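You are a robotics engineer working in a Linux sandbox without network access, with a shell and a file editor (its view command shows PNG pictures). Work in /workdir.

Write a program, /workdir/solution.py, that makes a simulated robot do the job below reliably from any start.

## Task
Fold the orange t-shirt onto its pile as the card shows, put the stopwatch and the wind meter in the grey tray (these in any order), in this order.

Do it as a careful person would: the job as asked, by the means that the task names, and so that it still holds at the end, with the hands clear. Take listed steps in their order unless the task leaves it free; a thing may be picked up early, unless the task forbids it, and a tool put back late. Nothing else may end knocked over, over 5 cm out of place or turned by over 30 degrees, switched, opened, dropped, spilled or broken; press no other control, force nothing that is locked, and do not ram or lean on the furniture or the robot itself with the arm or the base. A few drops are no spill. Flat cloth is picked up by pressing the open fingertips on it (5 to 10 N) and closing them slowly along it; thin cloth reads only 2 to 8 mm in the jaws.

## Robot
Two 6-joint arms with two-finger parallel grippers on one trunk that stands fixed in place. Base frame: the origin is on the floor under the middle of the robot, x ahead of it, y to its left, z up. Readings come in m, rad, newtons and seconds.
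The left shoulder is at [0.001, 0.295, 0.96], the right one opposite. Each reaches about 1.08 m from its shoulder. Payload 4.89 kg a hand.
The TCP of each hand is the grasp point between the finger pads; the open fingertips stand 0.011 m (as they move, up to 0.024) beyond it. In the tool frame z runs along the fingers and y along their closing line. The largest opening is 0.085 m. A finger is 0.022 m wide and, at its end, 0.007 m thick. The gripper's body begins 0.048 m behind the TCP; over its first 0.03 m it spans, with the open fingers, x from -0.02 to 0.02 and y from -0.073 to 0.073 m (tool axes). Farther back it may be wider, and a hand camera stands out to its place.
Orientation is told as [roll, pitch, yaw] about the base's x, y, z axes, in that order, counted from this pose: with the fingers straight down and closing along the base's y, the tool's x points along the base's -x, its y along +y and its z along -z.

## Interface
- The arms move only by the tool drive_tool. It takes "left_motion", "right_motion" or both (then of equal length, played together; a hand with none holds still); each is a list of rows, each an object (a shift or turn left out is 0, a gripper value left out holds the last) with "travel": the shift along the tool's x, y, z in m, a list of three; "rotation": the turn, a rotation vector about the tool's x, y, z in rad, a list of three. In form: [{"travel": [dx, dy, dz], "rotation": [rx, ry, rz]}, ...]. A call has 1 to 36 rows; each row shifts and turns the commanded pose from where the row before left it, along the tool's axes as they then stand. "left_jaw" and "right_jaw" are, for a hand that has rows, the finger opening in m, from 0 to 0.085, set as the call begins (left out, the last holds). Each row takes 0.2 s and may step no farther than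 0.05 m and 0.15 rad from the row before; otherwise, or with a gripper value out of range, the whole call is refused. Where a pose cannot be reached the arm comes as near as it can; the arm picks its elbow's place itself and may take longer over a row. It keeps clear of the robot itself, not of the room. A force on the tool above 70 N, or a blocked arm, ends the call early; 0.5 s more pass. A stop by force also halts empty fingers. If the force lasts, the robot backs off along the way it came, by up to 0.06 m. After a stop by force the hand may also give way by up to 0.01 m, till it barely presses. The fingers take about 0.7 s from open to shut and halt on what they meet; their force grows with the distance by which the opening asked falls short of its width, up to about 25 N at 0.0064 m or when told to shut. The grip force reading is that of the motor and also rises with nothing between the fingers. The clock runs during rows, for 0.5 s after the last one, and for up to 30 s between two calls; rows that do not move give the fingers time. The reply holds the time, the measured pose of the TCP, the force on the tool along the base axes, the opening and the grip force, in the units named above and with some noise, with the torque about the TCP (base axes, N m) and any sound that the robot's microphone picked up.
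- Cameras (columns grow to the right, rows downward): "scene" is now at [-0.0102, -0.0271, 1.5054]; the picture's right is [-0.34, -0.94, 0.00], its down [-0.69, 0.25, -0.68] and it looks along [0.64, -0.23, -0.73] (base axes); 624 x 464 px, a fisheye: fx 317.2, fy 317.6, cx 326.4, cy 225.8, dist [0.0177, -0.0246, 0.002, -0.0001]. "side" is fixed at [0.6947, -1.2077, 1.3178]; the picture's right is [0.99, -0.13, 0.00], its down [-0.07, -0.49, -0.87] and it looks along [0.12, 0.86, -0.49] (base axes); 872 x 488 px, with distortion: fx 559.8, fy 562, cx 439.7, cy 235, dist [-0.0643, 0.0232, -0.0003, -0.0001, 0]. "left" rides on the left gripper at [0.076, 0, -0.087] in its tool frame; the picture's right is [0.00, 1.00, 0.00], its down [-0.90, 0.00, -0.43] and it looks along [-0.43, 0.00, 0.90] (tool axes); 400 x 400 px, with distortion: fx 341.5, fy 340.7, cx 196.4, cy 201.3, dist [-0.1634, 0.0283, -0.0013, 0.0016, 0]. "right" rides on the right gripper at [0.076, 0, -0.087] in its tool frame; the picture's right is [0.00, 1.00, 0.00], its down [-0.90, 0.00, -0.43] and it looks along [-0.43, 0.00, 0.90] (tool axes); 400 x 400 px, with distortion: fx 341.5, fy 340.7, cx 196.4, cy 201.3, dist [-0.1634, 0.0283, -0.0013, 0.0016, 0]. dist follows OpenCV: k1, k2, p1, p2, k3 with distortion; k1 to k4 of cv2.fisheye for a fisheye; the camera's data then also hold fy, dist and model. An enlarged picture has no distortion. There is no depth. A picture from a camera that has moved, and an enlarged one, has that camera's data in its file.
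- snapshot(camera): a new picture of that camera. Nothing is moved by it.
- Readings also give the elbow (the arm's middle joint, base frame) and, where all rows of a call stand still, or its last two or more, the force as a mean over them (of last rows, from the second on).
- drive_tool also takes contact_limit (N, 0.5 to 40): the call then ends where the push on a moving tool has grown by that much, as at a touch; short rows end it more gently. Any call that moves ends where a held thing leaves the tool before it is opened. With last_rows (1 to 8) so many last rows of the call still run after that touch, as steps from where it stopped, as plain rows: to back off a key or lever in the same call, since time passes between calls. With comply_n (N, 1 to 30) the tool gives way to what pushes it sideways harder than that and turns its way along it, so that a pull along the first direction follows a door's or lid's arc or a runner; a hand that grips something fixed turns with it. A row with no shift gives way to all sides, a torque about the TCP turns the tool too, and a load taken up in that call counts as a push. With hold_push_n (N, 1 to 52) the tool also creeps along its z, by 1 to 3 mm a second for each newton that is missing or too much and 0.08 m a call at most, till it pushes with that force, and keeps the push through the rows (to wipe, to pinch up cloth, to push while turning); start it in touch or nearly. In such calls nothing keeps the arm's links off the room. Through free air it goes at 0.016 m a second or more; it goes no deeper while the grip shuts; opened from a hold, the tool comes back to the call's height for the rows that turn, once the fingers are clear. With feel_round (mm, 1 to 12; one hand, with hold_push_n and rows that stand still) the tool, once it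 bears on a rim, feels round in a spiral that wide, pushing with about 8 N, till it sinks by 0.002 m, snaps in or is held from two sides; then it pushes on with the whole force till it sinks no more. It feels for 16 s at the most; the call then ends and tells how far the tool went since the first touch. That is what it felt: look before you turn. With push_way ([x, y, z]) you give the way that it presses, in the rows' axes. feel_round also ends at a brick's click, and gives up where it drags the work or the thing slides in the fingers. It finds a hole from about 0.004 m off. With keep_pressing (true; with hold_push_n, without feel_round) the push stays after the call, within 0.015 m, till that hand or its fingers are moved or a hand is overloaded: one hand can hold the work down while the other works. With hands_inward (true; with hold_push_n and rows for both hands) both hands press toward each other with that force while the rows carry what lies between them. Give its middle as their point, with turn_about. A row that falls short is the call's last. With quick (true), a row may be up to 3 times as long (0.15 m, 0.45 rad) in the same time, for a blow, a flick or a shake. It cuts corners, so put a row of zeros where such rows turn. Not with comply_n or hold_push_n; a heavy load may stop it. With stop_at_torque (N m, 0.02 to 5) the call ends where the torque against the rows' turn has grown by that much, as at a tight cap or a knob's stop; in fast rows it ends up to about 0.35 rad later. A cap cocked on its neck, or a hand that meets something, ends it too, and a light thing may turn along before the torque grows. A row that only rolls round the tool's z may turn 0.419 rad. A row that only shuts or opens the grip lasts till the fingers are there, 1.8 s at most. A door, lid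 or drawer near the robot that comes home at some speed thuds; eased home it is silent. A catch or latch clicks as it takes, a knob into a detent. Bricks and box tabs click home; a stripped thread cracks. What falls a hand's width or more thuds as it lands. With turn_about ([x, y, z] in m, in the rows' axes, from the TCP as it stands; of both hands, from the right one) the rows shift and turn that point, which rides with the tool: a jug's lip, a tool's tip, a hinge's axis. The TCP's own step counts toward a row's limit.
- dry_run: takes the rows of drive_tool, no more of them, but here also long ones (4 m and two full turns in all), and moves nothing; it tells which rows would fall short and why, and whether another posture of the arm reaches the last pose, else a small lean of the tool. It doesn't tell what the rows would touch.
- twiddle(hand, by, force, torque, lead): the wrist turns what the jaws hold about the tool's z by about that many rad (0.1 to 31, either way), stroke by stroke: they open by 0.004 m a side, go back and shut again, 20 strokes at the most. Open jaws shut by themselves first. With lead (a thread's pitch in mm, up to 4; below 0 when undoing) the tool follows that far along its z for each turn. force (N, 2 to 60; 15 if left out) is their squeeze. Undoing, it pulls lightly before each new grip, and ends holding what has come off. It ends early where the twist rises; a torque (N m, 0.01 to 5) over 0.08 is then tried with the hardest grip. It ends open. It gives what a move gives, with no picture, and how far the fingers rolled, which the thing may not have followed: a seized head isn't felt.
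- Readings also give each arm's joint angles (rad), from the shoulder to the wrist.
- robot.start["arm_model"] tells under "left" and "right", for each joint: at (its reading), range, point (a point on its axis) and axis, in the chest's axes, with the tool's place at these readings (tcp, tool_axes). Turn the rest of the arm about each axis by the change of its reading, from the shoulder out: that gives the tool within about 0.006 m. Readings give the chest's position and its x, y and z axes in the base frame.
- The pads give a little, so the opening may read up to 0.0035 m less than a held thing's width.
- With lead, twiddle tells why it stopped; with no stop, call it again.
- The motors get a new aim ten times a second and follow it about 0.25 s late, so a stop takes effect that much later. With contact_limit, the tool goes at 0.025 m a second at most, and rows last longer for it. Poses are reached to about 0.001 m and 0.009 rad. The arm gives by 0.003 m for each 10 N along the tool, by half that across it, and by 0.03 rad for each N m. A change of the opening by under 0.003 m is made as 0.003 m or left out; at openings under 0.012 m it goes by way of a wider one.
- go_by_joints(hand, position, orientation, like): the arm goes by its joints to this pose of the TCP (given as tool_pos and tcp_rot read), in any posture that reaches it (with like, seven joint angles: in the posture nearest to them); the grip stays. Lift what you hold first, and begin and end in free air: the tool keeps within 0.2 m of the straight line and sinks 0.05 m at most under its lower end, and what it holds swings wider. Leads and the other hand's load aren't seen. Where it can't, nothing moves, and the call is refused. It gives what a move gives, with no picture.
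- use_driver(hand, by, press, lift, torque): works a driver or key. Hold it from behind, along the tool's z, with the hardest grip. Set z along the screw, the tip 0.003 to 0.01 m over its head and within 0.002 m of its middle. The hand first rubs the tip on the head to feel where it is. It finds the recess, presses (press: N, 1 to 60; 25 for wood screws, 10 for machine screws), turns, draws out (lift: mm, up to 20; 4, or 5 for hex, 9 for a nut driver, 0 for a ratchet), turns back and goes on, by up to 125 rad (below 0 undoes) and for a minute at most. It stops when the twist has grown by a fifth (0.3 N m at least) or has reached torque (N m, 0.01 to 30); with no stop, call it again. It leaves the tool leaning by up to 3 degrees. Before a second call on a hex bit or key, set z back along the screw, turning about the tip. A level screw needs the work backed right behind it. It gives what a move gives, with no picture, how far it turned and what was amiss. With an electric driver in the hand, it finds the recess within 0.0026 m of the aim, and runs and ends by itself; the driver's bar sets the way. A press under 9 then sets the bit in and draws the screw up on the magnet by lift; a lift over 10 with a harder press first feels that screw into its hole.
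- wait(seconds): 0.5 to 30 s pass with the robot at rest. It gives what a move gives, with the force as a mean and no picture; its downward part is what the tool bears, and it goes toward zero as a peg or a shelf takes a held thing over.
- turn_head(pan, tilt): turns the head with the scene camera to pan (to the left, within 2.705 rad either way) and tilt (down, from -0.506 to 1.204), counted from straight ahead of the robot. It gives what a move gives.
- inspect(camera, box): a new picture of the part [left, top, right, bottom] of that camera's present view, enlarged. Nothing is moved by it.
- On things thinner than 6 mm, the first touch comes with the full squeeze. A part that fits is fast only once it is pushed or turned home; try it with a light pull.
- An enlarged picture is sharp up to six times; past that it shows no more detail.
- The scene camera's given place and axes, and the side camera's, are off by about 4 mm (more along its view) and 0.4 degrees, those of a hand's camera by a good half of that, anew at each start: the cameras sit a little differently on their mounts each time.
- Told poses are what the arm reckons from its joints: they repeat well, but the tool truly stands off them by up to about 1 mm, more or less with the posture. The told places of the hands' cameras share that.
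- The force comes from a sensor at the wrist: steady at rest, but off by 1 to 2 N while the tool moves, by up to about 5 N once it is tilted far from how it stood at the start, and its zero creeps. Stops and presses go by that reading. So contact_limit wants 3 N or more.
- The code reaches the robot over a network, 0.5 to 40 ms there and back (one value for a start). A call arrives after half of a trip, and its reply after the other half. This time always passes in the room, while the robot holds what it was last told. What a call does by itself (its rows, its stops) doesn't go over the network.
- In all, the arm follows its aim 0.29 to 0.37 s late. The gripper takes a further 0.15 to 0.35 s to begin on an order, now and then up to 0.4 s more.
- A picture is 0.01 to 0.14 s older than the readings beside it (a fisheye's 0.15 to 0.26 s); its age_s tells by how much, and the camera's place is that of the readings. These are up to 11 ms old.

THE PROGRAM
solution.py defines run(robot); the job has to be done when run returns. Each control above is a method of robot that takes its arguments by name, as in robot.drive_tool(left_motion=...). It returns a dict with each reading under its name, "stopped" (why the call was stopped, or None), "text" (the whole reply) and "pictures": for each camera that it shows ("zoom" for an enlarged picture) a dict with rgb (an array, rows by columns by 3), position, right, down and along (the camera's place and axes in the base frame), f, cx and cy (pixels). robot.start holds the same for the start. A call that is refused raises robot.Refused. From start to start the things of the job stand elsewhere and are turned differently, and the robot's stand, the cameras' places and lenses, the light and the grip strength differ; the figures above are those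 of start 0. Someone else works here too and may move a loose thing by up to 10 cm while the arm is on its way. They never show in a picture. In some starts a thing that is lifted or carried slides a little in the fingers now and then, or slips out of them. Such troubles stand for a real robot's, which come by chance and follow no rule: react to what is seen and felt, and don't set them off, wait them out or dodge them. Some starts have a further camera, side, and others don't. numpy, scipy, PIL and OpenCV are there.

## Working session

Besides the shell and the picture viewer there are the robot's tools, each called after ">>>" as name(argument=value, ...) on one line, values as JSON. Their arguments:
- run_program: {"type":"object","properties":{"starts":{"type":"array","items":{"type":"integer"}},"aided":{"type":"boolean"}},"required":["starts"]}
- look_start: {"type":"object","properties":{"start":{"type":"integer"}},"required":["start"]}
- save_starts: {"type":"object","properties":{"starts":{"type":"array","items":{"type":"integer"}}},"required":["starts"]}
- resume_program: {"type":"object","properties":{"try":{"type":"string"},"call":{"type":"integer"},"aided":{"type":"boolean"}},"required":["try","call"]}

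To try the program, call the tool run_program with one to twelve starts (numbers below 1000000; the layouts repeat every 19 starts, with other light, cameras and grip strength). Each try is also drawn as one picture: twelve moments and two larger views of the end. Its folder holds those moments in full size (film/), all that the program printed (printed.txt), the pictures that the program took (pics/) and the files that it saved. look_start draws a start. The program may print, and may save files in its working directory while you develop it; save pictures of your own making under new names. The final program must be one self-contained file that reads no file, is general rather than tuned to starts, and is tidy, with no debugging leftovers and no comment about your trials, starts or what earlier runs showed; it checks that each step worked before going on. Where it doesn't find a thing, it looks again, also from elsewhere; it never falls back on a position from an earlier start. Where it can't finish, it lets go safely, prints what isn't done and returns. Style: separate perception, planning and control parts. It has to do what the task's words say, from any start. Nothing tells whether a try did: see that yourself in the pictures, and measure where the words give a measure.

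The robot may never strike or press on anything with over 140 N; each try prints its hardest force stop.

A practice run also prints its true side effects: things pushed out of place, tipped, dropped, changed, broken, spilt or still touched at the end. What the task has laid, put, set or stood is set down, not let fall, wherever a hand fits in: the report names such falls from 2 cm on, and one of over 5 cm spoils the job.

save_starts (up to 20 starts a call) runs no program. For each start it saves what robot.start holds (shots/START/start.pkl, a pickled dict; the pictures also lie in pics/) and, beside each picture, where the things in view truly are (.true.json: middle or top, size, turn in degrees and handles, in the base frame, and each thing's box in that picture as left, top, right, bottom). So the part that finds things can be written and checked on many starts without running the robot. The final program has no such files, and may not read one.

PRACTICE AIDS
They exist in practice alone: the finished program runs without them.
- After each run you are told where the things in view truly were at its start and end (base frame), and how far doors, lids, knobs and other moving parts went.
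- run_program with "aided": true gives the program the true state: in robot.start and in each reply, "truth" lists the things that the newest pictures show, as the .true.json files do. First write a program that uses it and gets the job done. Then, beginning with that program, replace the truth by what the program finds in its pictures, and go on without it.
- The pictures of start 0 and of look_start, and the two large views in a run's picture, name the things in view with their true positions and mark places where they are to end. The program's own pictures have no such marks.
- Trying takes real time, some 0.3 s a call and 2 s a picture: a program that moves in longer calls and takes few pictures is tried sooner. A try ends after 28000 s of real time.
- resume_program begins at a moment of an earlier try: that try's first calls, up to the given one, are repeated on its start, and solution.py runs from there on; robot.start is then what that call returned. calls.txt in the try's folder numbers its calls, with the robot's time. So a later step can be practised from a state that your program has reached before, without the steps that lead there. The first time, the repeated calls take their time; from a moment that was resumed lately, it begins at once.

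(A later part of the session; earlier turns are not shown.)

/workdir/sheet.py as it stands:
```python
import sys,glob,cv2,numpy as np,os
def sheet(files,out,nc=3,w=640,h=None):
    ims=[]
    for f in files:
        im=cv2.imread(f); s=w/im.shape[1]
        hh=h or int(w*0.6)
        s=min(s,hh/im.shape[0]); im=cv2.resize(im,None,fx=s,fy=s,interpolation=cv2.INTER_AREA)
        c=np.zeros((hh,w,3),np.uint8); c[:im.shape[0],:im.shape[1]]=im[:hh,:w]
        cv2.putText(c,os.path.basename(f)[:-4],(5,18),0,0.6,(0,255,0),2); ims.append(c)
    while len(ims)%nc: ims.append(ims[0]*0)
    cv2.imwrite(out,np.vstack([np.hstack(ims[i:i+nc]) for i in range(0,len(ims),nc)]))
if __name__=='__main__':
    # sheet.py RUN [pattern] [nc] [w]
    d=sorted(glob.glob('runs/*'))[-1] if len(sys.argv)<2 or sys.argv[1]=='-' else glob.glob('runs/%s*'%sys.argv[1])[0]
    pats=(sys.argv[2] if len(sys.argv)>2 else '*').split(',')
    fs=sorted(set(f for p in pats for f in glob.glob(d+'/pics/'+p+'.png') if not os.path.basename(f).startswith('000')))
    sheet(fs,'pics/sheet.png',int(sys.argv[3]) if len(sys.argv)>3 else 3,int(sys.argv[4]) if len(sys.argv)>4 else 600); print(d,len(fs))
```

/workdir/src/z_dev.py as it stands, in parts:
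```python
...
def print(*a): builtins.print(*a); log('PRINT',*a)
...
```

```bash
cd /workdir; for s in 49 51 27 30 32; do echo == $s; grep -h "^PUSH\|^FOUND pile\|^FOLD\|^TRUE\|LAYOUT\|PRINT" runs/028_start$s/log.txt | cut -c1-200; done
```

```text
== 49
FOUND pile [0.97, 0.407, 0] err [ 1. -2.] -1 top [0.971, 0.409, 1] low [0.98, 0.414, -1] m_04
LAYOUT [0.792, -0.208, 60] -1 right [0.701, 0.226, 90] ('left', 'right') cpu 14
FOLD  [0.803, -0.223, 65] L 0.491 W 0.193 out 0.003 m_22
FOUND pile [0.969, 0.407, 0] err [ 0. -3.] -1 top [0.971, 0.409, 1] low [0.98, 0.414, -1] m_23
FOUND pile [0.698, 0.224, 87] err [2. 0.] -1 top [0.696, 0.226, 87] low [0.695, 0.235, 85] m_24
FOLD  [0.697, 0.224, 86] L 0.225 W 0.201 out 0.004 m_25
FOLD  [0.699, 0.216, 86] L 0.242 W 0.222 out 0.009 m_26
TRUE  top 0.036 [-19.  -3.] [[73, 43, 5], [76, -36, 6], [66, -9, 4], [15, 4, 5], [102, 7, 2]]
PUSH  wall 0.0 off 0.085 to [0.795, 0.413, 39] slack -0.000
FOUND pile [0.798, 0.412, 50] err [7. 4.] 2 top [0.79, 0.414, 47] low [0.787, 0.421, 45] m_27
TRUE  top 0.036 [-2. -5.] [[93, 37, 5], [91, -43, 6], [82, -16, 3], [32, 0, 5], [122, -1, -1]]
PUSH  wall -1.6 off 0.085 to [0.889, 0.223, 2] slack 0.066
FOUND pile [0.882, 0.211, 3] err [13. -8.] 1 top [0.879, 0.225, 2] low [0.884, 0.23, 0] m_28
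TRUE  top 0.036 [ -1. -15.] [[95, 23, 5], [89, -56, 6], [82, -30, 3], [32, -11, 5], [123, -16, -1]]
PUSH  wall 1.6 off 0.010 to [0.88, 0.399, -2] slack 0.066
FOUND pile None  m_29
TRUE  top 0.036 [ -2. -10.] [[93, 29, 5], [89, -50, 6], [82, -24, 3], [31, -5, 5], [123, -10, 0]]
FOUND pile [0.873, 0.314, 9] err [13. -1.] 2 top [0.864, 0.324, 6] low [0.874, 0.327, 3] m_30
TRUE  top 0.036 [ -2. -10.] [[93, 29, 5], [89, -50, 6], [82, -24, 3], [31, -5, 5], [123, -10, 0]]
PUSH  wall 1.6 off 0.046 to [0.868, 0.4, -2] slack 0.066
FOUND pile [0.86, 0.388, 2] err [11.  0.] 2 top [0.853, 0.396, 0] low [0.859, 0.389, -3] m_31
TRUE  top 0.036 [-3. -7.] [[93, 33, 5], [89, -47, 6], [81, -21, 3], [31, -3, 5], [122, -6, 0]]
PUSH  wall 0.0 off 0.007 to [0.969, 0.407, 0] slack -0.000
FOUND pile [0.972, 0.413, 7] err [14.  0.] 2 top [0.962, 0.423, 4] low [0.971, 0.421, 1] m_32
TRUE  top 0.036 [ 4. -7.] [[100, 33, 5], [96, -46, 5], [89, -20, 3], [38, -3, 5], [126, -6, -7]]
== 51
FOUND pile [0.972, 0.406, 1] err [-0.  2.] 0 top [0.971, 0.405, 1] low [0.98, 0.41, -1] m_04
LAYOUT [0.732, -0.148, 75] -1 right [0.705, 0.282, 91] ('left', 'right') cpu 47
FOLD  [0.745, -0.159, 80] L 0.493 W 0.196 out 0.003 m_19
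FOUND pile [0.972, 0.407, 1] err [-0.  2.] -0 top [0.971, 0.405, 1] low [0.98, 0.41, -1] m_20
FOUND pile [0.698, 0.282, 86] err [-3. -0.] -2 top [0.7, 0.28, 88] low [0.699, 0.29, 85] m_21
FOLD  [0.698, 0.282, 86] L 0.226 W 0.202 out 0.004 m_22
FOLD  [0.707, 0.307, 83] L 0.268 W 0.220 out 0.010 m_23
TRUE  top 0.030 [-55.  -6.] [[41, 28, 8], [46, -73, 5], [30, 4, 9], [-5, 10, 5], [66, -1, 2]]
PUSH  wall 0.0 off 0.085 to [0.769, 0.443, 46] slack -0.000
FOUND pile [0.751, 0.447, 64] err [ 10. -12.] -2 top [0.753, 0.463, 67] low [0.749, 0.47, 68] m_24
TRUE  top 0.029 [-54.  -5.] [[43, 28, 8], [47, -74, 6], [30, 4, 9], [-3, 10, 5], [67, -1, 2]]
PUSH  wall -1.6 off 0.085 to [0.899, 0.221, 2] slack -0.000
FOUND pile [0.88, 0.21, -6] err [ -4. -19.] -3 top [0.896, 0.221, -2] low [0.901, 0.226, -1] m_25
TRUE  top 0.030 [-55. -17.] [[43, 12, 7], [43, -90, 7], [29, -12, 9], [-4, -4, 5], [67, -19, 2]]
PUSH  wall 1.6 off -0.010 to [0.891, 0.4, -1] slack 0.066
FOUND pile [0.884, 0.388, 0] err [ -6. -21.] -3 top [0.903, 0.398, 3] low [0.911, 0.397, 3] m_26
TRUE  top 0.030 [-55. -12.] [[43, 18, 7], [42, -86, 5], [29, -6, 9], [-4, 2, 5], [67, -13, 2]]
PUSH  wall 0.0 off -0.003 to [0.972, 0.402, 1] slack 0.027
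FOUND pile [0.966, 0.394, -2] err [ -7. -17.] -2 top [0.983, 0.401, 0] low [0.985, 0.398, 0] m_27
TRUE  top 0.030 [-54. -12.] [[42, 18, 7], [42, -85, 5], [29, -6, 9], [-4, 3, 5], [67, -12, 2]]
== 27
FOUND pile [0.97, 0.406, -1] err [-2. -1.] -2 top [0.971, 0.405, 1] low [0.98, 0.409, -1] m_04
LAYOUT [0.763, -0.194, 67] -1 right [0.698, 0.259, 89] ('left', 'right') cpu 24
FOLD  [0.771, -0.205, 72] L 0.489 W 0.196 out 0.008 m_19
FOUND pile [0.972, 0.402, -1] err [ 2. -2.] -2 top [0.971, 0.405, 1] low [0.98, 0.409, -1] m_20
FOUND pile [0.694, 0.254, 87] err [ 3. -1.] -1 top [0.693, 0.256, 88] low [0.692, 0.266, 85] m_21
FOLD  [0.695, 0.254, 87] L 0.226 W 0.201 out 0.004 m_22
FOLD  [0.697, 0.248, 85] L 0.253 W 0.211 out 0.009 m_23
TRUE  top 0.037 [-20.  -5.] [[49, 26, 3], [57, -36, 5], [55, 31, 14], [2, -8, 13], [110, 2, 2]]
PUSH  wall 0.0 off 0.085 to [0.783, 0.434, 41] slack -0.000
FOUND pile [0.784, 0.439, 56] err [7. 6.] 1 top [0.775, 0.44, 55] low [0.77, 0.446, 53] m_24
TRUE  top 0.037 [-4. -5.] [[66, 22, 3], [71, -40, 5], [72, 27, 14], [18, -9, 14], [126, -4, -3]]
PUSH  wall -1.6 off 0.085 to [0.898, 0.225, 0] slack 0.064
FOUND pile [0.893, 0.215, -3] err [12. -4.] -5 top [0.887, 0.226, 2] low [0.892, 0.229, 0] m_25
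TRUE  top 0.037 [ -4. -18.] [[66, 8, 3], [70, -53, 5], [72, 14, 14], [17, -21, 13], [127, -17, -3]]
PUSH  wall 1.6 off -0.003 to [0.899, 0.403, -1] slack 0.066
FOUND pile None  m_26
TRUE  top 0.037 [ -4. -14.] [[66, 12, 3], [71, -51, 5], [72, 18, 14], [18, -18, 13], [127, -15, -3]]
FOUND pile [0.901, 0.336, 3] err [16. -5.] -1 top [0.893, 0.35, 4] low [0.901, 0.351, 3] m_27
TRUE  top 0.037 [ -4. -14.] [[66, 12, 3], [71, -51, 5], [72, 18, 14], [18, -18, 13], [127, -15, -3]]
PUSH  wall 1.6 off 0.029 to [0.9, 0.4, -2] slack 0.066
FOUND pile [0.897, 0.385, -1] err [15. -2.] -4 top [0.889, 0.397, 3] low [0.896, 0.396, 2] m_28
TRUE  top 0.037 [ -3. -11.] [[67, 13, 3], [71, -49, 5], [73, 19, 14], [18, -16, 13], [127, -13, -4]]
PUSH  wall 0.0 off -0.001 to [0.971, 0.396, -1] slack 0.037
FOUND pile [0.971, 0.392, -1] err [13. -3.] -2 top [0.965, 0.403, 1] low [0.971, 0.401, 0] m_29
TRUE  top 0.037 [ -0. -11.] [[70, 15, 3], [74, -48, 5], [76, 21, 14], [22, -15, 13], [129, -11, -7]]
== 30
FOUND pile [0.971, 0.406, 1] err [ 2. -1.] 0 top [0.971, 0.408, 1] low [0.979, 0.412, -1] m_04
LAYOUT [0.777, -0.208, 60] -1 right [0.704, 0.222, 91] ('left', 'right') cpu 10
FOLD  [0.782, -0.225, 65] L 0.488 W 0.196 out 0.002 m_19
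FOUND pile [0.972, 0.406, 0] err [ 2. -0.] -1 top [0.971, 0.408, 1] low [0.979, 0.412, -1] m_20
FOUND pile [0.699, 0.216, 86] err [ 0. -1.] -2 top [0.699, 0.217, 89] low [0.697, 0.226, 86] m_21
FOLD  [0.699, 0.216, 86] L 0.224 W 0.201 out 0.006 m_22
FOLD  [0.694, 0.208, 88] L 0.252 W 0.209 out 0.005 m_23
TRUE  top 0.038 [-21.   5.] [[70, 54, 5], [59, -37, 10], [34, 56, 14], [20, 18, 11], [110, 12, 2]]
PUSH  wall 0.0 off 0.085 to [0.8, 0.407, 38] slack -0.000
FOUND pile [0.782, 0.432, 57] err [-6.  8.] -4 top [0.781, 0.422, 61] low [0.775, 0.431, 59] m_24
TRUE  top 0.044 [-2.  6.] [[91, 50, 5], [76, -41, 10], [56, 54, 15], [40, 17, 11], [129, 6, -8]]
PUSH  wall -1.6 off 0.085 to [0.9, 0.219, 1] slack 0.051
FOUND pile [0.896, 0.21, 1] err [11.  1.] -5 top [0.887, 0.217, 7] low [0.895, 0.227, 5] m_25
TRUE  top 0.044 [-3. -5.] [[92, 35, 5], [72, -55, 10], [56, 40, 15], [39, 4, 11], [127, -10, -8]]
PUSH  wall 1.6 off 0.007 to [0.897, 0.4, -2] slack 0.066
FOUND pile [0.901, 0.396, -3] err [5. 9.] -5 top [0.891, 0.393, 2] low [0.899, 0.396, 1] m_26
TRUE  top 0.044 [-2.  5.] [[94, 45, 5], [75, -45, 9], [58, 51, 15], [40, 14, 11], [129, 1, -9]]
PUSH  wall 0.0 off -0.014 to [0.972, 0.404, 0] slack 0.041
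FOUND pile [0.976, 0.398, -3] err [ 6. 11.] -5 top [0.964, 0.394, 2] low [0.971, 0.399, 1] m_27
TRUE  top 0.044 [1. 5.] [[96, 46, 5], [78, -44, 10], [61, 51, 15], [44, 15, 11], [130, 2, -11]]
== 32
FOUND pile [0.971, 0.405, 1] err [-2. -2.] 0 top [0.973, 0.405, 1] low [0.983, 0.41, -1] m_04
LAYOUT [0.763, -0.194, 67] -1 right [0.704, 0.25, 91] ('left', 'right') cpu 12
FOLD  [0.78, -0.2, 73] L 0.495 W 0.192 out 0.003 m_19
FOUND pile [0.97, 0.405, 1] err [-3. -2.] 0 top [0.973, 0.405, 1] low [0.983, 0.41, -1] m_20
FOUND pile [0.702, 0.248, 86] err [ 3. -2.] -1 top [0.702, 0.252, 87] low [0.701, 0.261, 85] m_21
FOLD  [0.702, 0.249, 85] L 0.226 W 0.203 out 0.004 m_22
FOLD  [0.702, 0.237, 83] L 0.247 W 0.218 out 0.004 m_23
TRUE  top 0.037 [-24.  -1.] [[54, 28, 2], [58, -74, 5], [53, 22, 19], [20, -5, 5], [103, 10, 2]]
PUSH  wall 0.0 off 0.085 to [0.778, 0.413, 45] slack -0.000
FOUND pile [0.777, 0.408, 54] err [ 7. -1.] -2 top [0.773, 0.414, 56] low [0.769, 0.422, 55] m_24
TRUE  top 0.037 [-12.  -2.] [[68, 24, 2], [69, -77, 5], [67, 19, 18], [32, -6, 5], [118, 5, 2]]
PUSH  wall -1.6 off 0.085 to [0.886, 0.21, 3] slack 0.019
FOUND pile [0.871, 0.199, -2] err [  6. -10.] -4 top [0.874, 0.21, 2] low [0.882, 0.216, 1] m_25
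TRUE  top 0.035 [-12. -12.] [[68, 12, 2], [66, -90, 5], [68, 6, 19], [33, -19, 5], [119, -10, 2]]
PUSH  wall 1.6 off -0.003 to [0.874, 0.397, 0] slack 0.066
FOUND pile [0.877, 0.383, 3] err [ 6. -5.] -3 top [0.876, 0.391, 6] low [0.886, 0.395, 3] m_26
TRUE  top 0.038 [-12.  -3.] [[69, 21, 2], [65, -81, 5], [68, 15, 19], [32, -10, 5], [118, -1, 2]]
PUSH  wall 0.0 off 0.007 to [0.97, 0.404, 1] slack 0.017
FOUND pile [0.963, 0.406, 5] err [ 6. -6.] -1 top [0.963, 0.415, 6] low [0.973, 0.418, 4] m_27
TRUE  top 0.038 [-9. -3.] [[71, 22, 2], [68, -81, 5], [71, 16, 19], [36, -9, 5], [121, 0, 1]]
```

```bash
cd /workdir && grep -v "^travel<\|^plan " runs/028_start46/log.txt | cut -c1-230 | head -150
```

```text
look_over<do t=1.5 r=2 |l [0.351, 0.522, 1.13] F[-0.4, -0.3, 0.0] op 0.0853 g 0 |r [0.56, 0.001, 1.129] F[0.0, 0.2, -0.4] op 0.0853 g 0 
GLIMPSE t-shirt [0.706, 0.511] cpu 0.0
FOUND t-shirt [0.854, 0.0, 0]  m_01
GLIMPSE stopwatch [0.752, -0.255] cpu 0.0
FOUND stopwatch [0.755, -0.251, 1] err [-4.  3.] 2 m_02
GLIMPSE wind meter [0.71, -0.363] cpu 0.0
FOUND wind meter [0.712, -0.361, -33] err [-1.  4.] 1 m_03
GLIMPSE pile None cpu 0.0
GLIMPSE pile [0.96, 0.41] cpu 0.0
FOUND pile [0.971, 0.405, 1] err [-5.  0.] 0 top [0.974, 0.401, 1] low [0.983, 0.405, -1] m_04
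GLIMPSE tray [0.715, 0.347] cpu 8.1
FOUND tray [0.724, 0.354, -4] err [-4.  2.] 0 m_05
SPOT  [0.757, 0.531, -4]
feel<touch_table t=60.2 r=108 |l [0.245, 0.82, 0.751] F[-0.5, 0.0, 1.2] op 0.0853 g 0 [('stopped', "stopped in row 12 (left hand): the force on the tool changed by as much as was asked; the commanded pose now lies on the row's lin
feel<touch_table t=61.2 r=109 |l [0.245, 0.82, 0.751] F[-0.3, 0.3, 1.8] op 0.0853 g 0 [('stopped', "stopped in row 2 (left hand): the force on the tool changed by as much as was asked; the commanded pose now lies on the row's line
rise<touch_table t=62.2 r=110 |l [0.245, 0.82, 0.79] F[0.0, -0.1, -0.5] op 0.0853 g 0 
TABLE 0.7398
LAYOUT [0.792, -0.208, 60] -1 right [0.704, 0.22, 91] ('left', 'right') cpu 9
SPOT  [0.698, 0.782, -4]
FOUND tray [0.723, 0.349, -4] err [-1. -2.] 0 m_08
take<carry t=85.9 r=163 |l [0.299, 0.623, 0.808] F[0.3, 0.3, 0.9] op 0.0317 g 0 
feel<take t=88.0 r=165 |l [0.299, 0.623, 0.775] F[-0.1, 0.3, 0.4] op 0.0317 g 0 
set_jaws<take t=90.0 r=168 |l [0.299, 0.623, 0.775] F[-0.1, 0.1, 0.4] op 0.0029 g 33 
carry<move t=95.1 r=178 |l [-0.026, 0.91, 0.782] F[0.0, -0.2, 0.4] op 0.0029 g 33 
lower<carry t=96.2 r=181 |l [-0.026, 0.91, 0.783] F[-0.2, 0.1, 2.0] op 0.0029 g 34 
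feel<lower t=97.2 r=182 |l [-0.026, 0.911, 0.782] F[-0.3, -0.9, 1.7] op 0.0029 g 33 [('stopped', "stopped in row 3 (left hand): the force on the tool changed by as much as was asked; the commanded pose now lies on the row's line")
feel<lower t=98.2 r=184 |l [-0.026, 0.911, 0.782] F[-0.7, -0.1, 0.4] op 0.0029 g 33 [('stopped', "stopped in row 2 (left hand): the force on the tool changed by as much as was asked; the commanded pose now lies on the row's line")
set_jaws<release t=99.5 r=186 |l [-0.026, 0.911, 0.782] F[0.0, -0.1, 0.2] op 0.0299 g 0 
release<carry t=100.5 r=187 |l [-0.025, 0.91, 0.842] F[-0.3, -0.2, -0.5] op 0.0299 g 0 
FOUND tray [0.699, 0.765, -4] err [ 3. -1.] 0 m_09
SPOT  [0.815, 0.913, -33]
FOUND wind meter [0.708, -0.366, -34] err [-1. -2.] 0 m_11
FOUND wind meter [0.706, -0.362, -34] err [-5. -1.] 1 m_12
take<carry t=120.3 r=216 |l [0.846, 0.152, 0.794] F[-0.7, 0.1, 0.7] op 0.0659 g 0 
feel<take t=122.2 r=219 |l [0.846, 0.153, 0.766] F[-0.1, 0.2, 0.5] op 0.0659 g 0 
set_jaws<take t=123.9 r=222 |l [0.846, 0.153, 0.766] F[-0.4, 0.3, 0.7] op 0.0400 g 38 
carry<move t=131.7 r=247 |l [0.291, 0.77, 0.775] F[-0.4, -0.4, -0.3] op 0.0400 g 38 
carry<move t=136.4 r=256 |l [0.012, 1.127, 0.795] F[0.0, 0.2, -0.4] op 0.0400 g 38 
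lower<carry t=137.4 r=258 |l [0.015, 1.13, 0.794] F[-0.5, -0.2, -0.6] op 0.0400 g 38 
feel<lower t=139.3 r=260 |l [0.015, 1.13, 0.775] F[-1.0, -0.3, 1.2] op 0.0400 g 37 [('stopped', "stopped in row 7 (left hand): the force on the tool changed by as much as was asked; the commanded pose now lies on the row's line")]
feel<lower t=140.4 r=263 |l [0.014, 1.13, 0.774] F[-0.3, -0.3, 0.5] op 0.0400 g 38 [('stopped', "stopped in row 3 (left hand): the force on the tool changed by as much as was asked; the commanded pose now lies on the row's line")]
set_jaws<release t=141.7 r=265 |l [0.015, 1.131, 0.774] F[-0.4, -0.5, 0.5] op 0.0461 g 0 
release<carry t=142.9 r=266 |l [0.015, 1.13, 0.835] F[-0.1, 0.0, -0.8] op 0.0461 g 0 
FOUND wind meter [0.813, 0.915, -33] err [-3. -1.] -0 m_13
SPOT  [0.684, 0.917, 1]
FOUND stopwatch [0.756, -0.252, 3] err [-2.  3.] 4 m_15
FOUND stopwatch [0.75, -0.255, 1] err [-4. -3.] 2 m_16
FOUND stopwatch [0.751, -0.255, 2] err [-3. -3.] 3 m_17
take<carry t=164.4 r=293 |l [0.798, 0.26, 0.792] F[-0.3, -0.1, 0.4] op 0.0806 g 0 
feel<take t=166.2 r=295 |l [0.797, 0.26, 0.762] F[-0.7, -0.2, 0.8] op 0.0806 g 0 
set_jaws<take t=168.5 r=298 |l [0.797, 0.26, 0.762] F[-0.6, 0.2, 0.6] op 0.0540 g 38 
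carry<move t=176.4 r=307 |l [0.18, 0.805, 0.789] F[-0.7, -0.4, -0.8] op 0.0540 g 37 
carry<move t=180.3 r=313 |l [-0.085, 1.038, 0.801] F[0.2, -0.2, 0.0] op 0.0540 g 37 
lower<carry t=181.3 r=315 |l [-0.08, 1.04, 0.801] F[-0.6, -0.3, -0.5] op 0.0540 g 38 
feel<lower t=182.9 r=317 |l [-0.08, 1.041, 0.786] F[-0.2, -0.6, 2.1] op 0.0540 g 38 [('stopped', "stopped in row 5 (left hand): the force on the tool changed by as much as was asked; the commanded pose now lies on the row's line")
feel<lower t=184.0 r=318 |l [-0.08, 1.041, 0.786] F[-0.6, -0.2, 1.7] op 0.0540 g 38 [('stopped', "stopped in row 3 (left hand): the force on the tool changed by as much as was asked; the commanded pose now lies on the row's line")
carry<move t=191.9 r=331 |l [0.537, 0.493, 0.775] F[-0.8, 0.5, -0.5] op 0.0540 g 38 
carry<move t=195.6 r=339 |l [0.8, 0.258, 0.774] F[-0.7, 0.0, -0.4] op 0.0540 g 37 
feel<carry t=197.1 r=342 |l [0.8, 0.259, 0.762] F[-0.5, 0.0, 1.1] op 0.0540 g 38 [('stopped', "stopped in row 5 (left hand): the force on the tool changed by as much as was asked; the commanded pose now lies on the row's line")]
feel<carry t=198.1 r=343 |l [0.8, 0.258, 0.762] F[-1.3, -0.3, 1.4] op 0.0540 g 38 [('stopped', "stopped in row 3 (left hand): the force on the tool changed by as much as was asked; the commanded pose now lies on the row's line")]
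set_jaws<release t=199.4 r=345 |l [0.8, 0.258, 0.762] F[-0.7, -0.2, 0.1] op 0.0616 g 0 
release<carry t=200.4 r=346 |l [0.8, 0.26, 0.821] F[-0.1, 0.0, -0.4] op 0.0616 g 0 
FOUND stopwatch [0.753, -0.258, -3] err [-3. -2.] -2 m_18
FOUND stopwatch [0.751, -0.258, -2] err [-4. -3.] -0 m_19
take<carry t=208.6 r=358 |l [0.802, 0.26, 0.793] F[-0.4, 0.1, -0.1] op 0.0814 g 0 
feel<take t=210.7 r=360 |l [0.801, 0.259, 0.761] F[-0.2, 0.0, 0.3] op 0.0814 g 0 
set_jaws<take t=213.2 r=364 |l [0.801, 0.259, 0.762] F[-0.6, 0.0, 0.4] op 0.0540 g 38 
carry<move t=221.1 r=379 |l [0.186, 0.808, 0.786] F[-0.6, -0.3, -0.7] op 0.0540 g 38 
carry<move t=223.6 r=384 |l [0.031, 0.946, 0.796] F[-0.9, 0.2, -0.2] op 0.0000 g 1 [('stopped', 'stopped in row 9 (left hand): the held thing left the tool; the commanded pose is now the measured one')]
set_jaws<release t=225.2 r=386 |l [0.032, 0.946, 0.796] F[-0.2, -0.1, -0.2] op 0.0608 g 0 
release<carry t=226.5 r=388 |l [0.032, 0.946, 0.856] F[-0.2, -0.1, -0.7] op 0.0608 g 0 
FOUND stopwatch [0.701, 0.696, 27] err [-4. -3.] 13 m_20
FOUND stopwatch [0.701, 0.696, 11] err [-4. -2.] -3 m_21
FOUND stopwatch [0.699, 0.694, 18] err [-4. -6.] 4 m_22
take<carry t=238.0 r=408 |l [0.089, 0.897, 0.796] F[-0.5, -0.2, 0.4] op 0.0814 g 0 
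feel<take t=239.8 r=411 |l [0.088, 0.897, 0.765] F[-0.5, 0.1, 0.1] op 0.0814 g 0 
set_jaws<take t=242.1 r=414 |l [0.088, 0.897, 0.766] F[-0.4, 0.1, 0.5] op 0.0540 g 38 
carry<move t=245.8 r=422 |l [-0.081, 1.04, 0.797] F[0.1, 0.0, -0.4] op 0.0540 g 37 
lower<carry t=246.9 r=425 |l [-0.079, 1.04, 0.798] F[-0.7, 0.0, -0.2] op 0.0540 g 38 
feel<lower t=248.1 r=427 |l [-0.08, 1.04, 0.791] F[0.0, -0.4, 1.3] op 0.0540 g 38 [('stopped', "stopped in row 4 (left hand): the force on the tool changed by as much as was asked; the commanded pose now lies on the row's line")]
feel<lower t=249.2 r=429 |l [-0.08, 1.04, 0.79] F[-0.2, -0.6, 2.0] op 0.0540 g 37 [('stopped', "stopped in row 3 (left hand): the force on the tool changed by as much as was asked; the commanded pose now lies on the row's line")]
carry<move t=252.5 r=435 |l [0.089, 0.897, 0.799] F[-0.5, -0.1, -0.3] op 0.0540 g 38 
feel<carry t=254.9 r=440 |l [0.089, 0.897, 0.765] F[-0.4, 0.1, 1.0] op 0.0540 g 38 [('stopped', "stopped in row 9 (left hand): the force on the tool changed by as much as was asked; the commanded pose now lies on the row's line")]
feel<carry t=255.9 r=442 |l [0.089, 0.897, 0.765] F[-0.6, 0.1, 1.4] op 0.0540 g 38 [('stopped', "stopped in row 3 (left hand): the force on the tool changed by as much as was asked; the commanded pose now lies on the row's line")]
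set_jaws<release t=257.2 r=444 |l [0.089, 0.897, 0.765] F[-0.4, -0.1, 0.2] op 0.0616 g 0 
release<carry t=258.5 r=445 |l [0.089, 0.898, 0.825] F[0.0, -0.2, -0.9] op 0.0616 g 0 
FOUND stopwatch [0.702, 0.696, 14] err [-2. -3.] 0 m_23
FOUND stopwatch [0.699, 0.696, 16] err [-4. -5.] 2 m_24
take<carry t=266.6 r=458 |l [0.089, 0.897, 0.796] F[-0.3, 0.4, 0.2] op 0.0814 g 0 
feel<take t=268.4 r=461 |l [0.088, 0.897, 0.767] F[-0.3, 0.0, 0.0] op 0.0814 g 0 
set_jaws<take t=270.7 r=464 |l [0.088, 0.897, 0.767] F[-0.3, -0.3, 2.9] op 0.0540 g 39 
carry<move t=274.4 r=470 |l [-0.08, 1.04, 0.797] F[0.1, -0.3, -0.4] op 0.0540 g 38 
lower<carry t=275.4 r=471 |l [-0.08, 1.04, 0.798] F[-0.5, -0.4, -0.3] op 0.0540 g 38 
feel<lower t=276.7 r=473 |l [-0.08, 1.041, 0.792] F[-0.7, -0.2, 0.8] op 0.0540 g 38 [('stopped', "stopped in row 3 (left hand): the force on the tool changed by as much as was asked; the commanded pose now lies on the row's line")
feel<lower t=277.7 r=477 |l [-0.08, 1.041, 0.792] F[-0.5, -0.4, 1.8] op 0.0540 g 38 [('stopped', "stopped in row 3 (left hand): the force on the tool changed by as much as was asked; the commanded pose now lies on the row's line")
carry<move t=281.0 r=482 |l [0.089, 0.896, 0.798] F[-0.7, 0.4, -0.1] op 0.0540 g 37 
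feel<carry t=283.2 r=485 |l [0.088, 0.896, 0.768] F[-0.6, 0.3, 1.1] op 0.0540 g 37 [('stopped', "stopped in row 8 (left hand): the force on the tool changed by as much as was asked; the commanded pose now lies on the row's line")]
feel<carry t=284.2 r=486 |l [0.088, 0.896, 0.768] F[-0.6, 0.0, 1.6] op 0.0540 g 38 [('stopped', "stopped in row 3 (left hand): the force on the tool changed by as much as was asked; the commanded pose now lies on the row's line")]
set_jaws<release t=285.9 r=488 |l [0.088, 0.896, 0.768] F[-0.6, 0.0, 0.1] op 0.0616 g 0 
release<carry t=287.2 r=490 |l [0.088, 0.896, 0.827] F[-0.8, 0.5, -0.1] op 0.0616 g 0 
FOUND stopwatch [0.701, 0.697, 14] err [-2. -3.] 0 m_25
FOUND stopwatch [0.699, 0.696, 18] err [-3. -5.] 4 m_26
take<carry t=295.8 r=501 |l [0.087, 0.897, 0.796] F[-0.3, 0.1, 0.3] op 0.0814 g 0 
feel<take t=297.6 r=503 |l [0.088, 0.897, 0.765] F[-0.4, 0.0, 0.1] op 0.0814 g 0 
set_jaws<take t=299.9 r=506 |l [0.088, 0.897, 0.766] F[-0.4, -0.2, 0.2] op 0.0540 g 38 
carry<move t=303.6 r=512 |l [-0.08, 1.039, 0.798] F[-0.2, -0.6, -0.8] op 0.0540 g 38 
lower<carry t=304.6 r=513 |l [-0.08, 1.04, 0.798] F[-0.1, -0.5, -0.6] op 0.0540 g 38 
feel<lower t=305.9 r=516 |l [-0.08, 1.041, 0.79] F[-0.2, -0.7, 1.7] op 0.0540 g 38 [('stopped', "stopped in row 4 (left hand): the force on the tool changed by as much as was asked; the commanded pose now lies on the row's line")]
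feel<lower t=307.0 r=518 |l [-0.08, 1.041, 0.79] F[0.0, -0.2, 1.6] op 0.0540 g 38 [('stopped', "stopped in row 3 (left hand): the force on the tool changed by as much as was asked; the commanded pose now lies on the row's line")]
carry<move t=310.2 r=523 |l [0.088, 0.897, 0.798] F[-0.6, 0.2, -0.6] op 0.0540 g 38 
feel<carry t=312.6 r=529 |l [0.088, 0.897, 0.766] F[-0.8, -0.1, 0.5] op 0.0540 g 38 [('stopped', "stopped in row 9 (left hand): the force on the tool changed by as much as was asked; the commanded pose now lies on the row's line")
feel<carry t=313.6 r=531 |l [0.088, 0.897, 0.766] F[-0.6, 0.0, 0.9] op 0.0540 g 38 [('stopped', "stopped in row 2 (left hand): the force on the tool changed by as much as was asked; the commanded pose now lies on the row's line")]
set_jaws<release t=314.9 r=532 |l [0.088, 0.897, 0.766] F[-0.6, -0.3, -0.1] op 0.0616 g 0 
release<carry t=316.1 r=533 |l [0.088, 0.897, 0.825] F[-0.5, 0.3, -0.3] op 0.0616 g 0 
FOUND stopwatch [0.701, 0.698, 12] err [-3. -3.] -2 m_27
FOUND stopwatch [0.699, 0.696, 19] err [-4. -5.] 5 m_28
take<carry t=324.1 r=545 |l [0.087, 0.897, 0.796] F[-0.6, 0.1, 0.2] op 0.0814 g 0 
feel<take t=325.9 r=547 |l [0.087, 0.898, 0.766] F[-0.1, -0.1, 0.2] op 0.0814 g 0 
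set_jaws<take t=328.2 r=551 |l [0.087, 0.898, 0.766] F[-0.1, -0.1, 0.2] op 0.0540 g 38 
carry<move t=331.9 r=557 |l [-0.08, 1.04, 0.798] F[0.2, -0.1, -0.6] op 0.0540 g 38 
lower<carry t=332.9 r=559 |l [-0.08, 1.04, 0.798] F[-0.1, -0.2, -0.9] op 0.0540 g 38 
feel<lower t=334.2 r=561 |l [-0.08, 1.04, 0.791] F[-0.3, -0.9, 1.4] op 0.0540 g 38 [('stopped', "stopped in row 4 (left hand): the force on the tool changed by as much as was asked; the commanded pose now lies on the row's line")]
feel<lower t=335.3 r=563 |l [-0.08, 1.04, 0.791] F[-0.7, -0.4, 1.0] op 0.0540 g 38 [('stopped', "stopped in row 3 (left hand): the force on the tool changed by as much as was asked; the commanded pose now lies on the row's line")]
carry<move t=338.6 r=568 |l [0.086, 0.897, 0.8] F[-0.7, 0.1, -0.6] op 0.0540 g 38 
feel<carry t=340.9 r=572 |l [0.086, 0.897, 0.766] F[-0.1, -0.1, 0.7] op 0.0540 g 38 [('stopped', "stopped in row 9 (left hand): the force on the tool changed by as much as was asked; the commanded pose now lies on the row's line")
feel<carry t=341.9 r=574 |l [0.086, 0.897, 0.766] F[-0.7, 0.0, 0.4] op 0.0540 g 37 [('stopped', "stopped in row 3 (left hand): the force on the tool changed by as much as was asked; the commanded pose now lies on the row's line")]
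set_jaws<release t=343.2 r=575 |l [0.086, 0.897, 0.766] F[-0.7, -0.1, -0.1] op 0.0616 g 0 
release<carry t=344.2 r=577 |l [0.086, 0.898, 0.826] F[-0.9, 0.1, -1.5] op 0.0616 g 0 
PRINT Stopped because the stopwatch could not be moved
FOUND tray None  m_29
GLIMPSE tray None cpu 3.6
FOUND tray None  m_30
GLIMPSE tray None cpu 4.1
GLIMPSE tray None cpu 8.2
GLIMPSE tray None cpu 8.4
GLIMPSE tray [0.967, 0.782] cpu 8.0
FOUND tray None  m_31
GLIMPSE tray None cpu 3.8
FOUND tray None  m_32
GLIMPSE tray None cpu 3.7
GLIMPSE tray None cpu 8.5
GLIMPSE tray None cpu 8.4
PRINT While tidying up: the tray is not to be found
PRINT Not done: folding the t-shirt onto its pile; putting the wind meter in the tray; putting the stopwatch in the tray; putting the tray back
END
```

View /workdir/runs/028_start46/film.png

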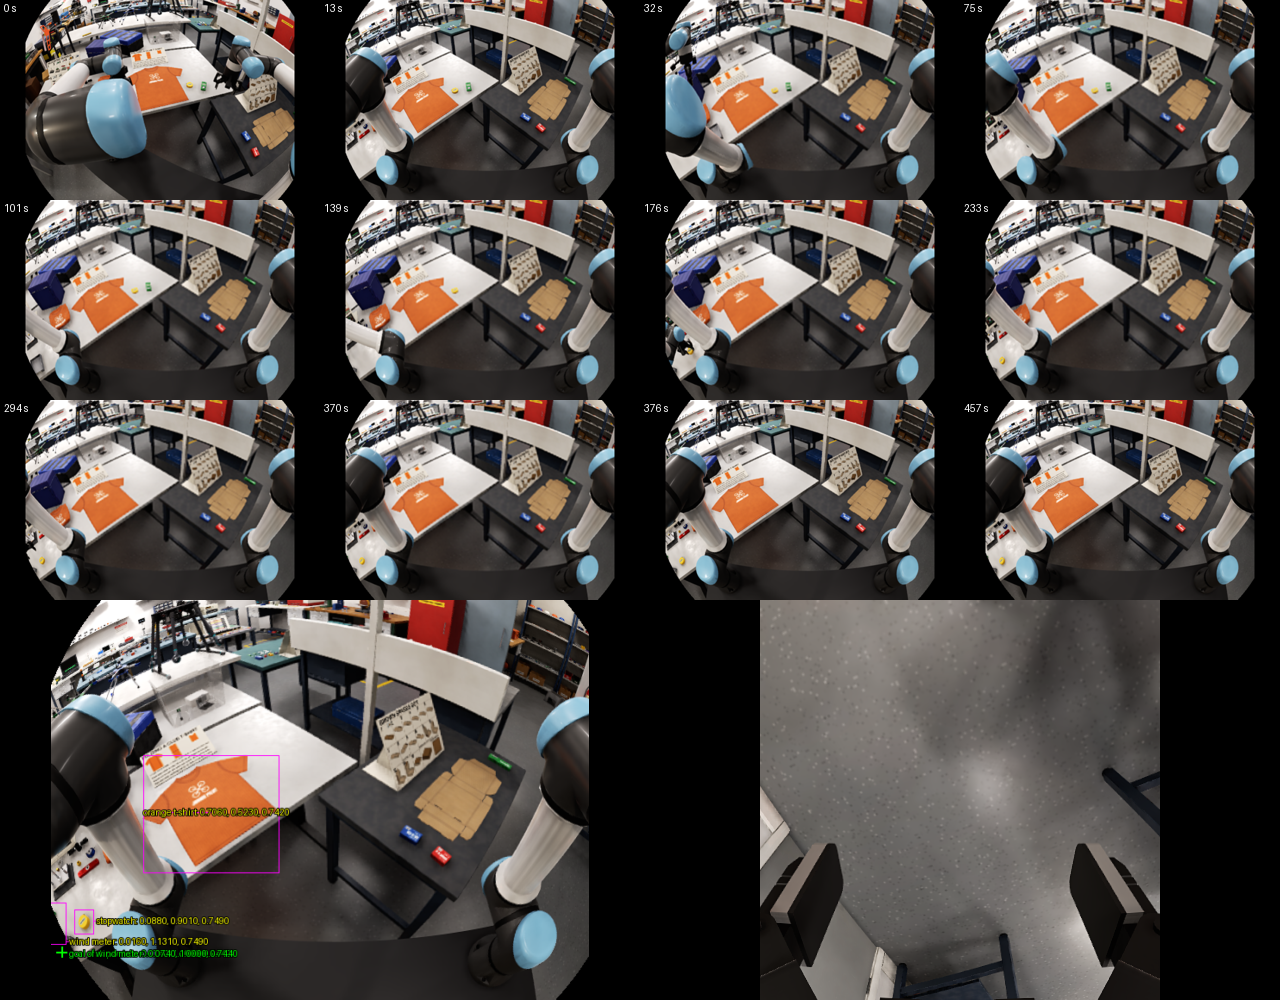

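```bash
cd /workdir && python3 -c "
from sheet import sheet
import glob
fs=[glob.glob('runs/028_start46/m_%02d_*'%k)[0] for k in (9,10,13,14,20,23,29,30,31,32)]
print(fs)
sheet(fs,'/tmp/s.png',4,360,360)"; ls runs/028_start46/pics | tail -40
```

```text
['runs/028_start46/m_09_tray.png', 'runs/028_start46/m_10_map.png', 'runs/028_start46/m_13_windmeter.png', 'runs/028_start46/m_14_map.png', 'runs/028_start46/m_20_stopwatch.png', 'runs/028_start46/m_23_stopwatch.png', 'runs/028_start46/m_29_tray.png', 'runs/028_start46/m_30_tray.png', 'runs/028_start46/m_31_tray.png', 'runs/028_start46/m_32_tray.png']
099_left.json
099_left.png
109_left.json
109_left.png
112_left.json
112_left.png
114_left.json
114_left.png
130_left.json
130_left.png
132_left.json
132_left.png
147_left.json
147_left.png
150_left.json
150_left.png
165_left.json
165_left.png
167_left.json
167_left.png
183_left.json
183_left.png
185_left.json
185_left.png
189_scene.json
189_scene.png
191_scene.json
191_scene.png
193_scene.json
193_scene.png
195_left.json
195_left.png
198_left.json
198_left.png
200_left.json
200_left.png
203_left.json
203_left.png
205_left.json
205_left.png
```

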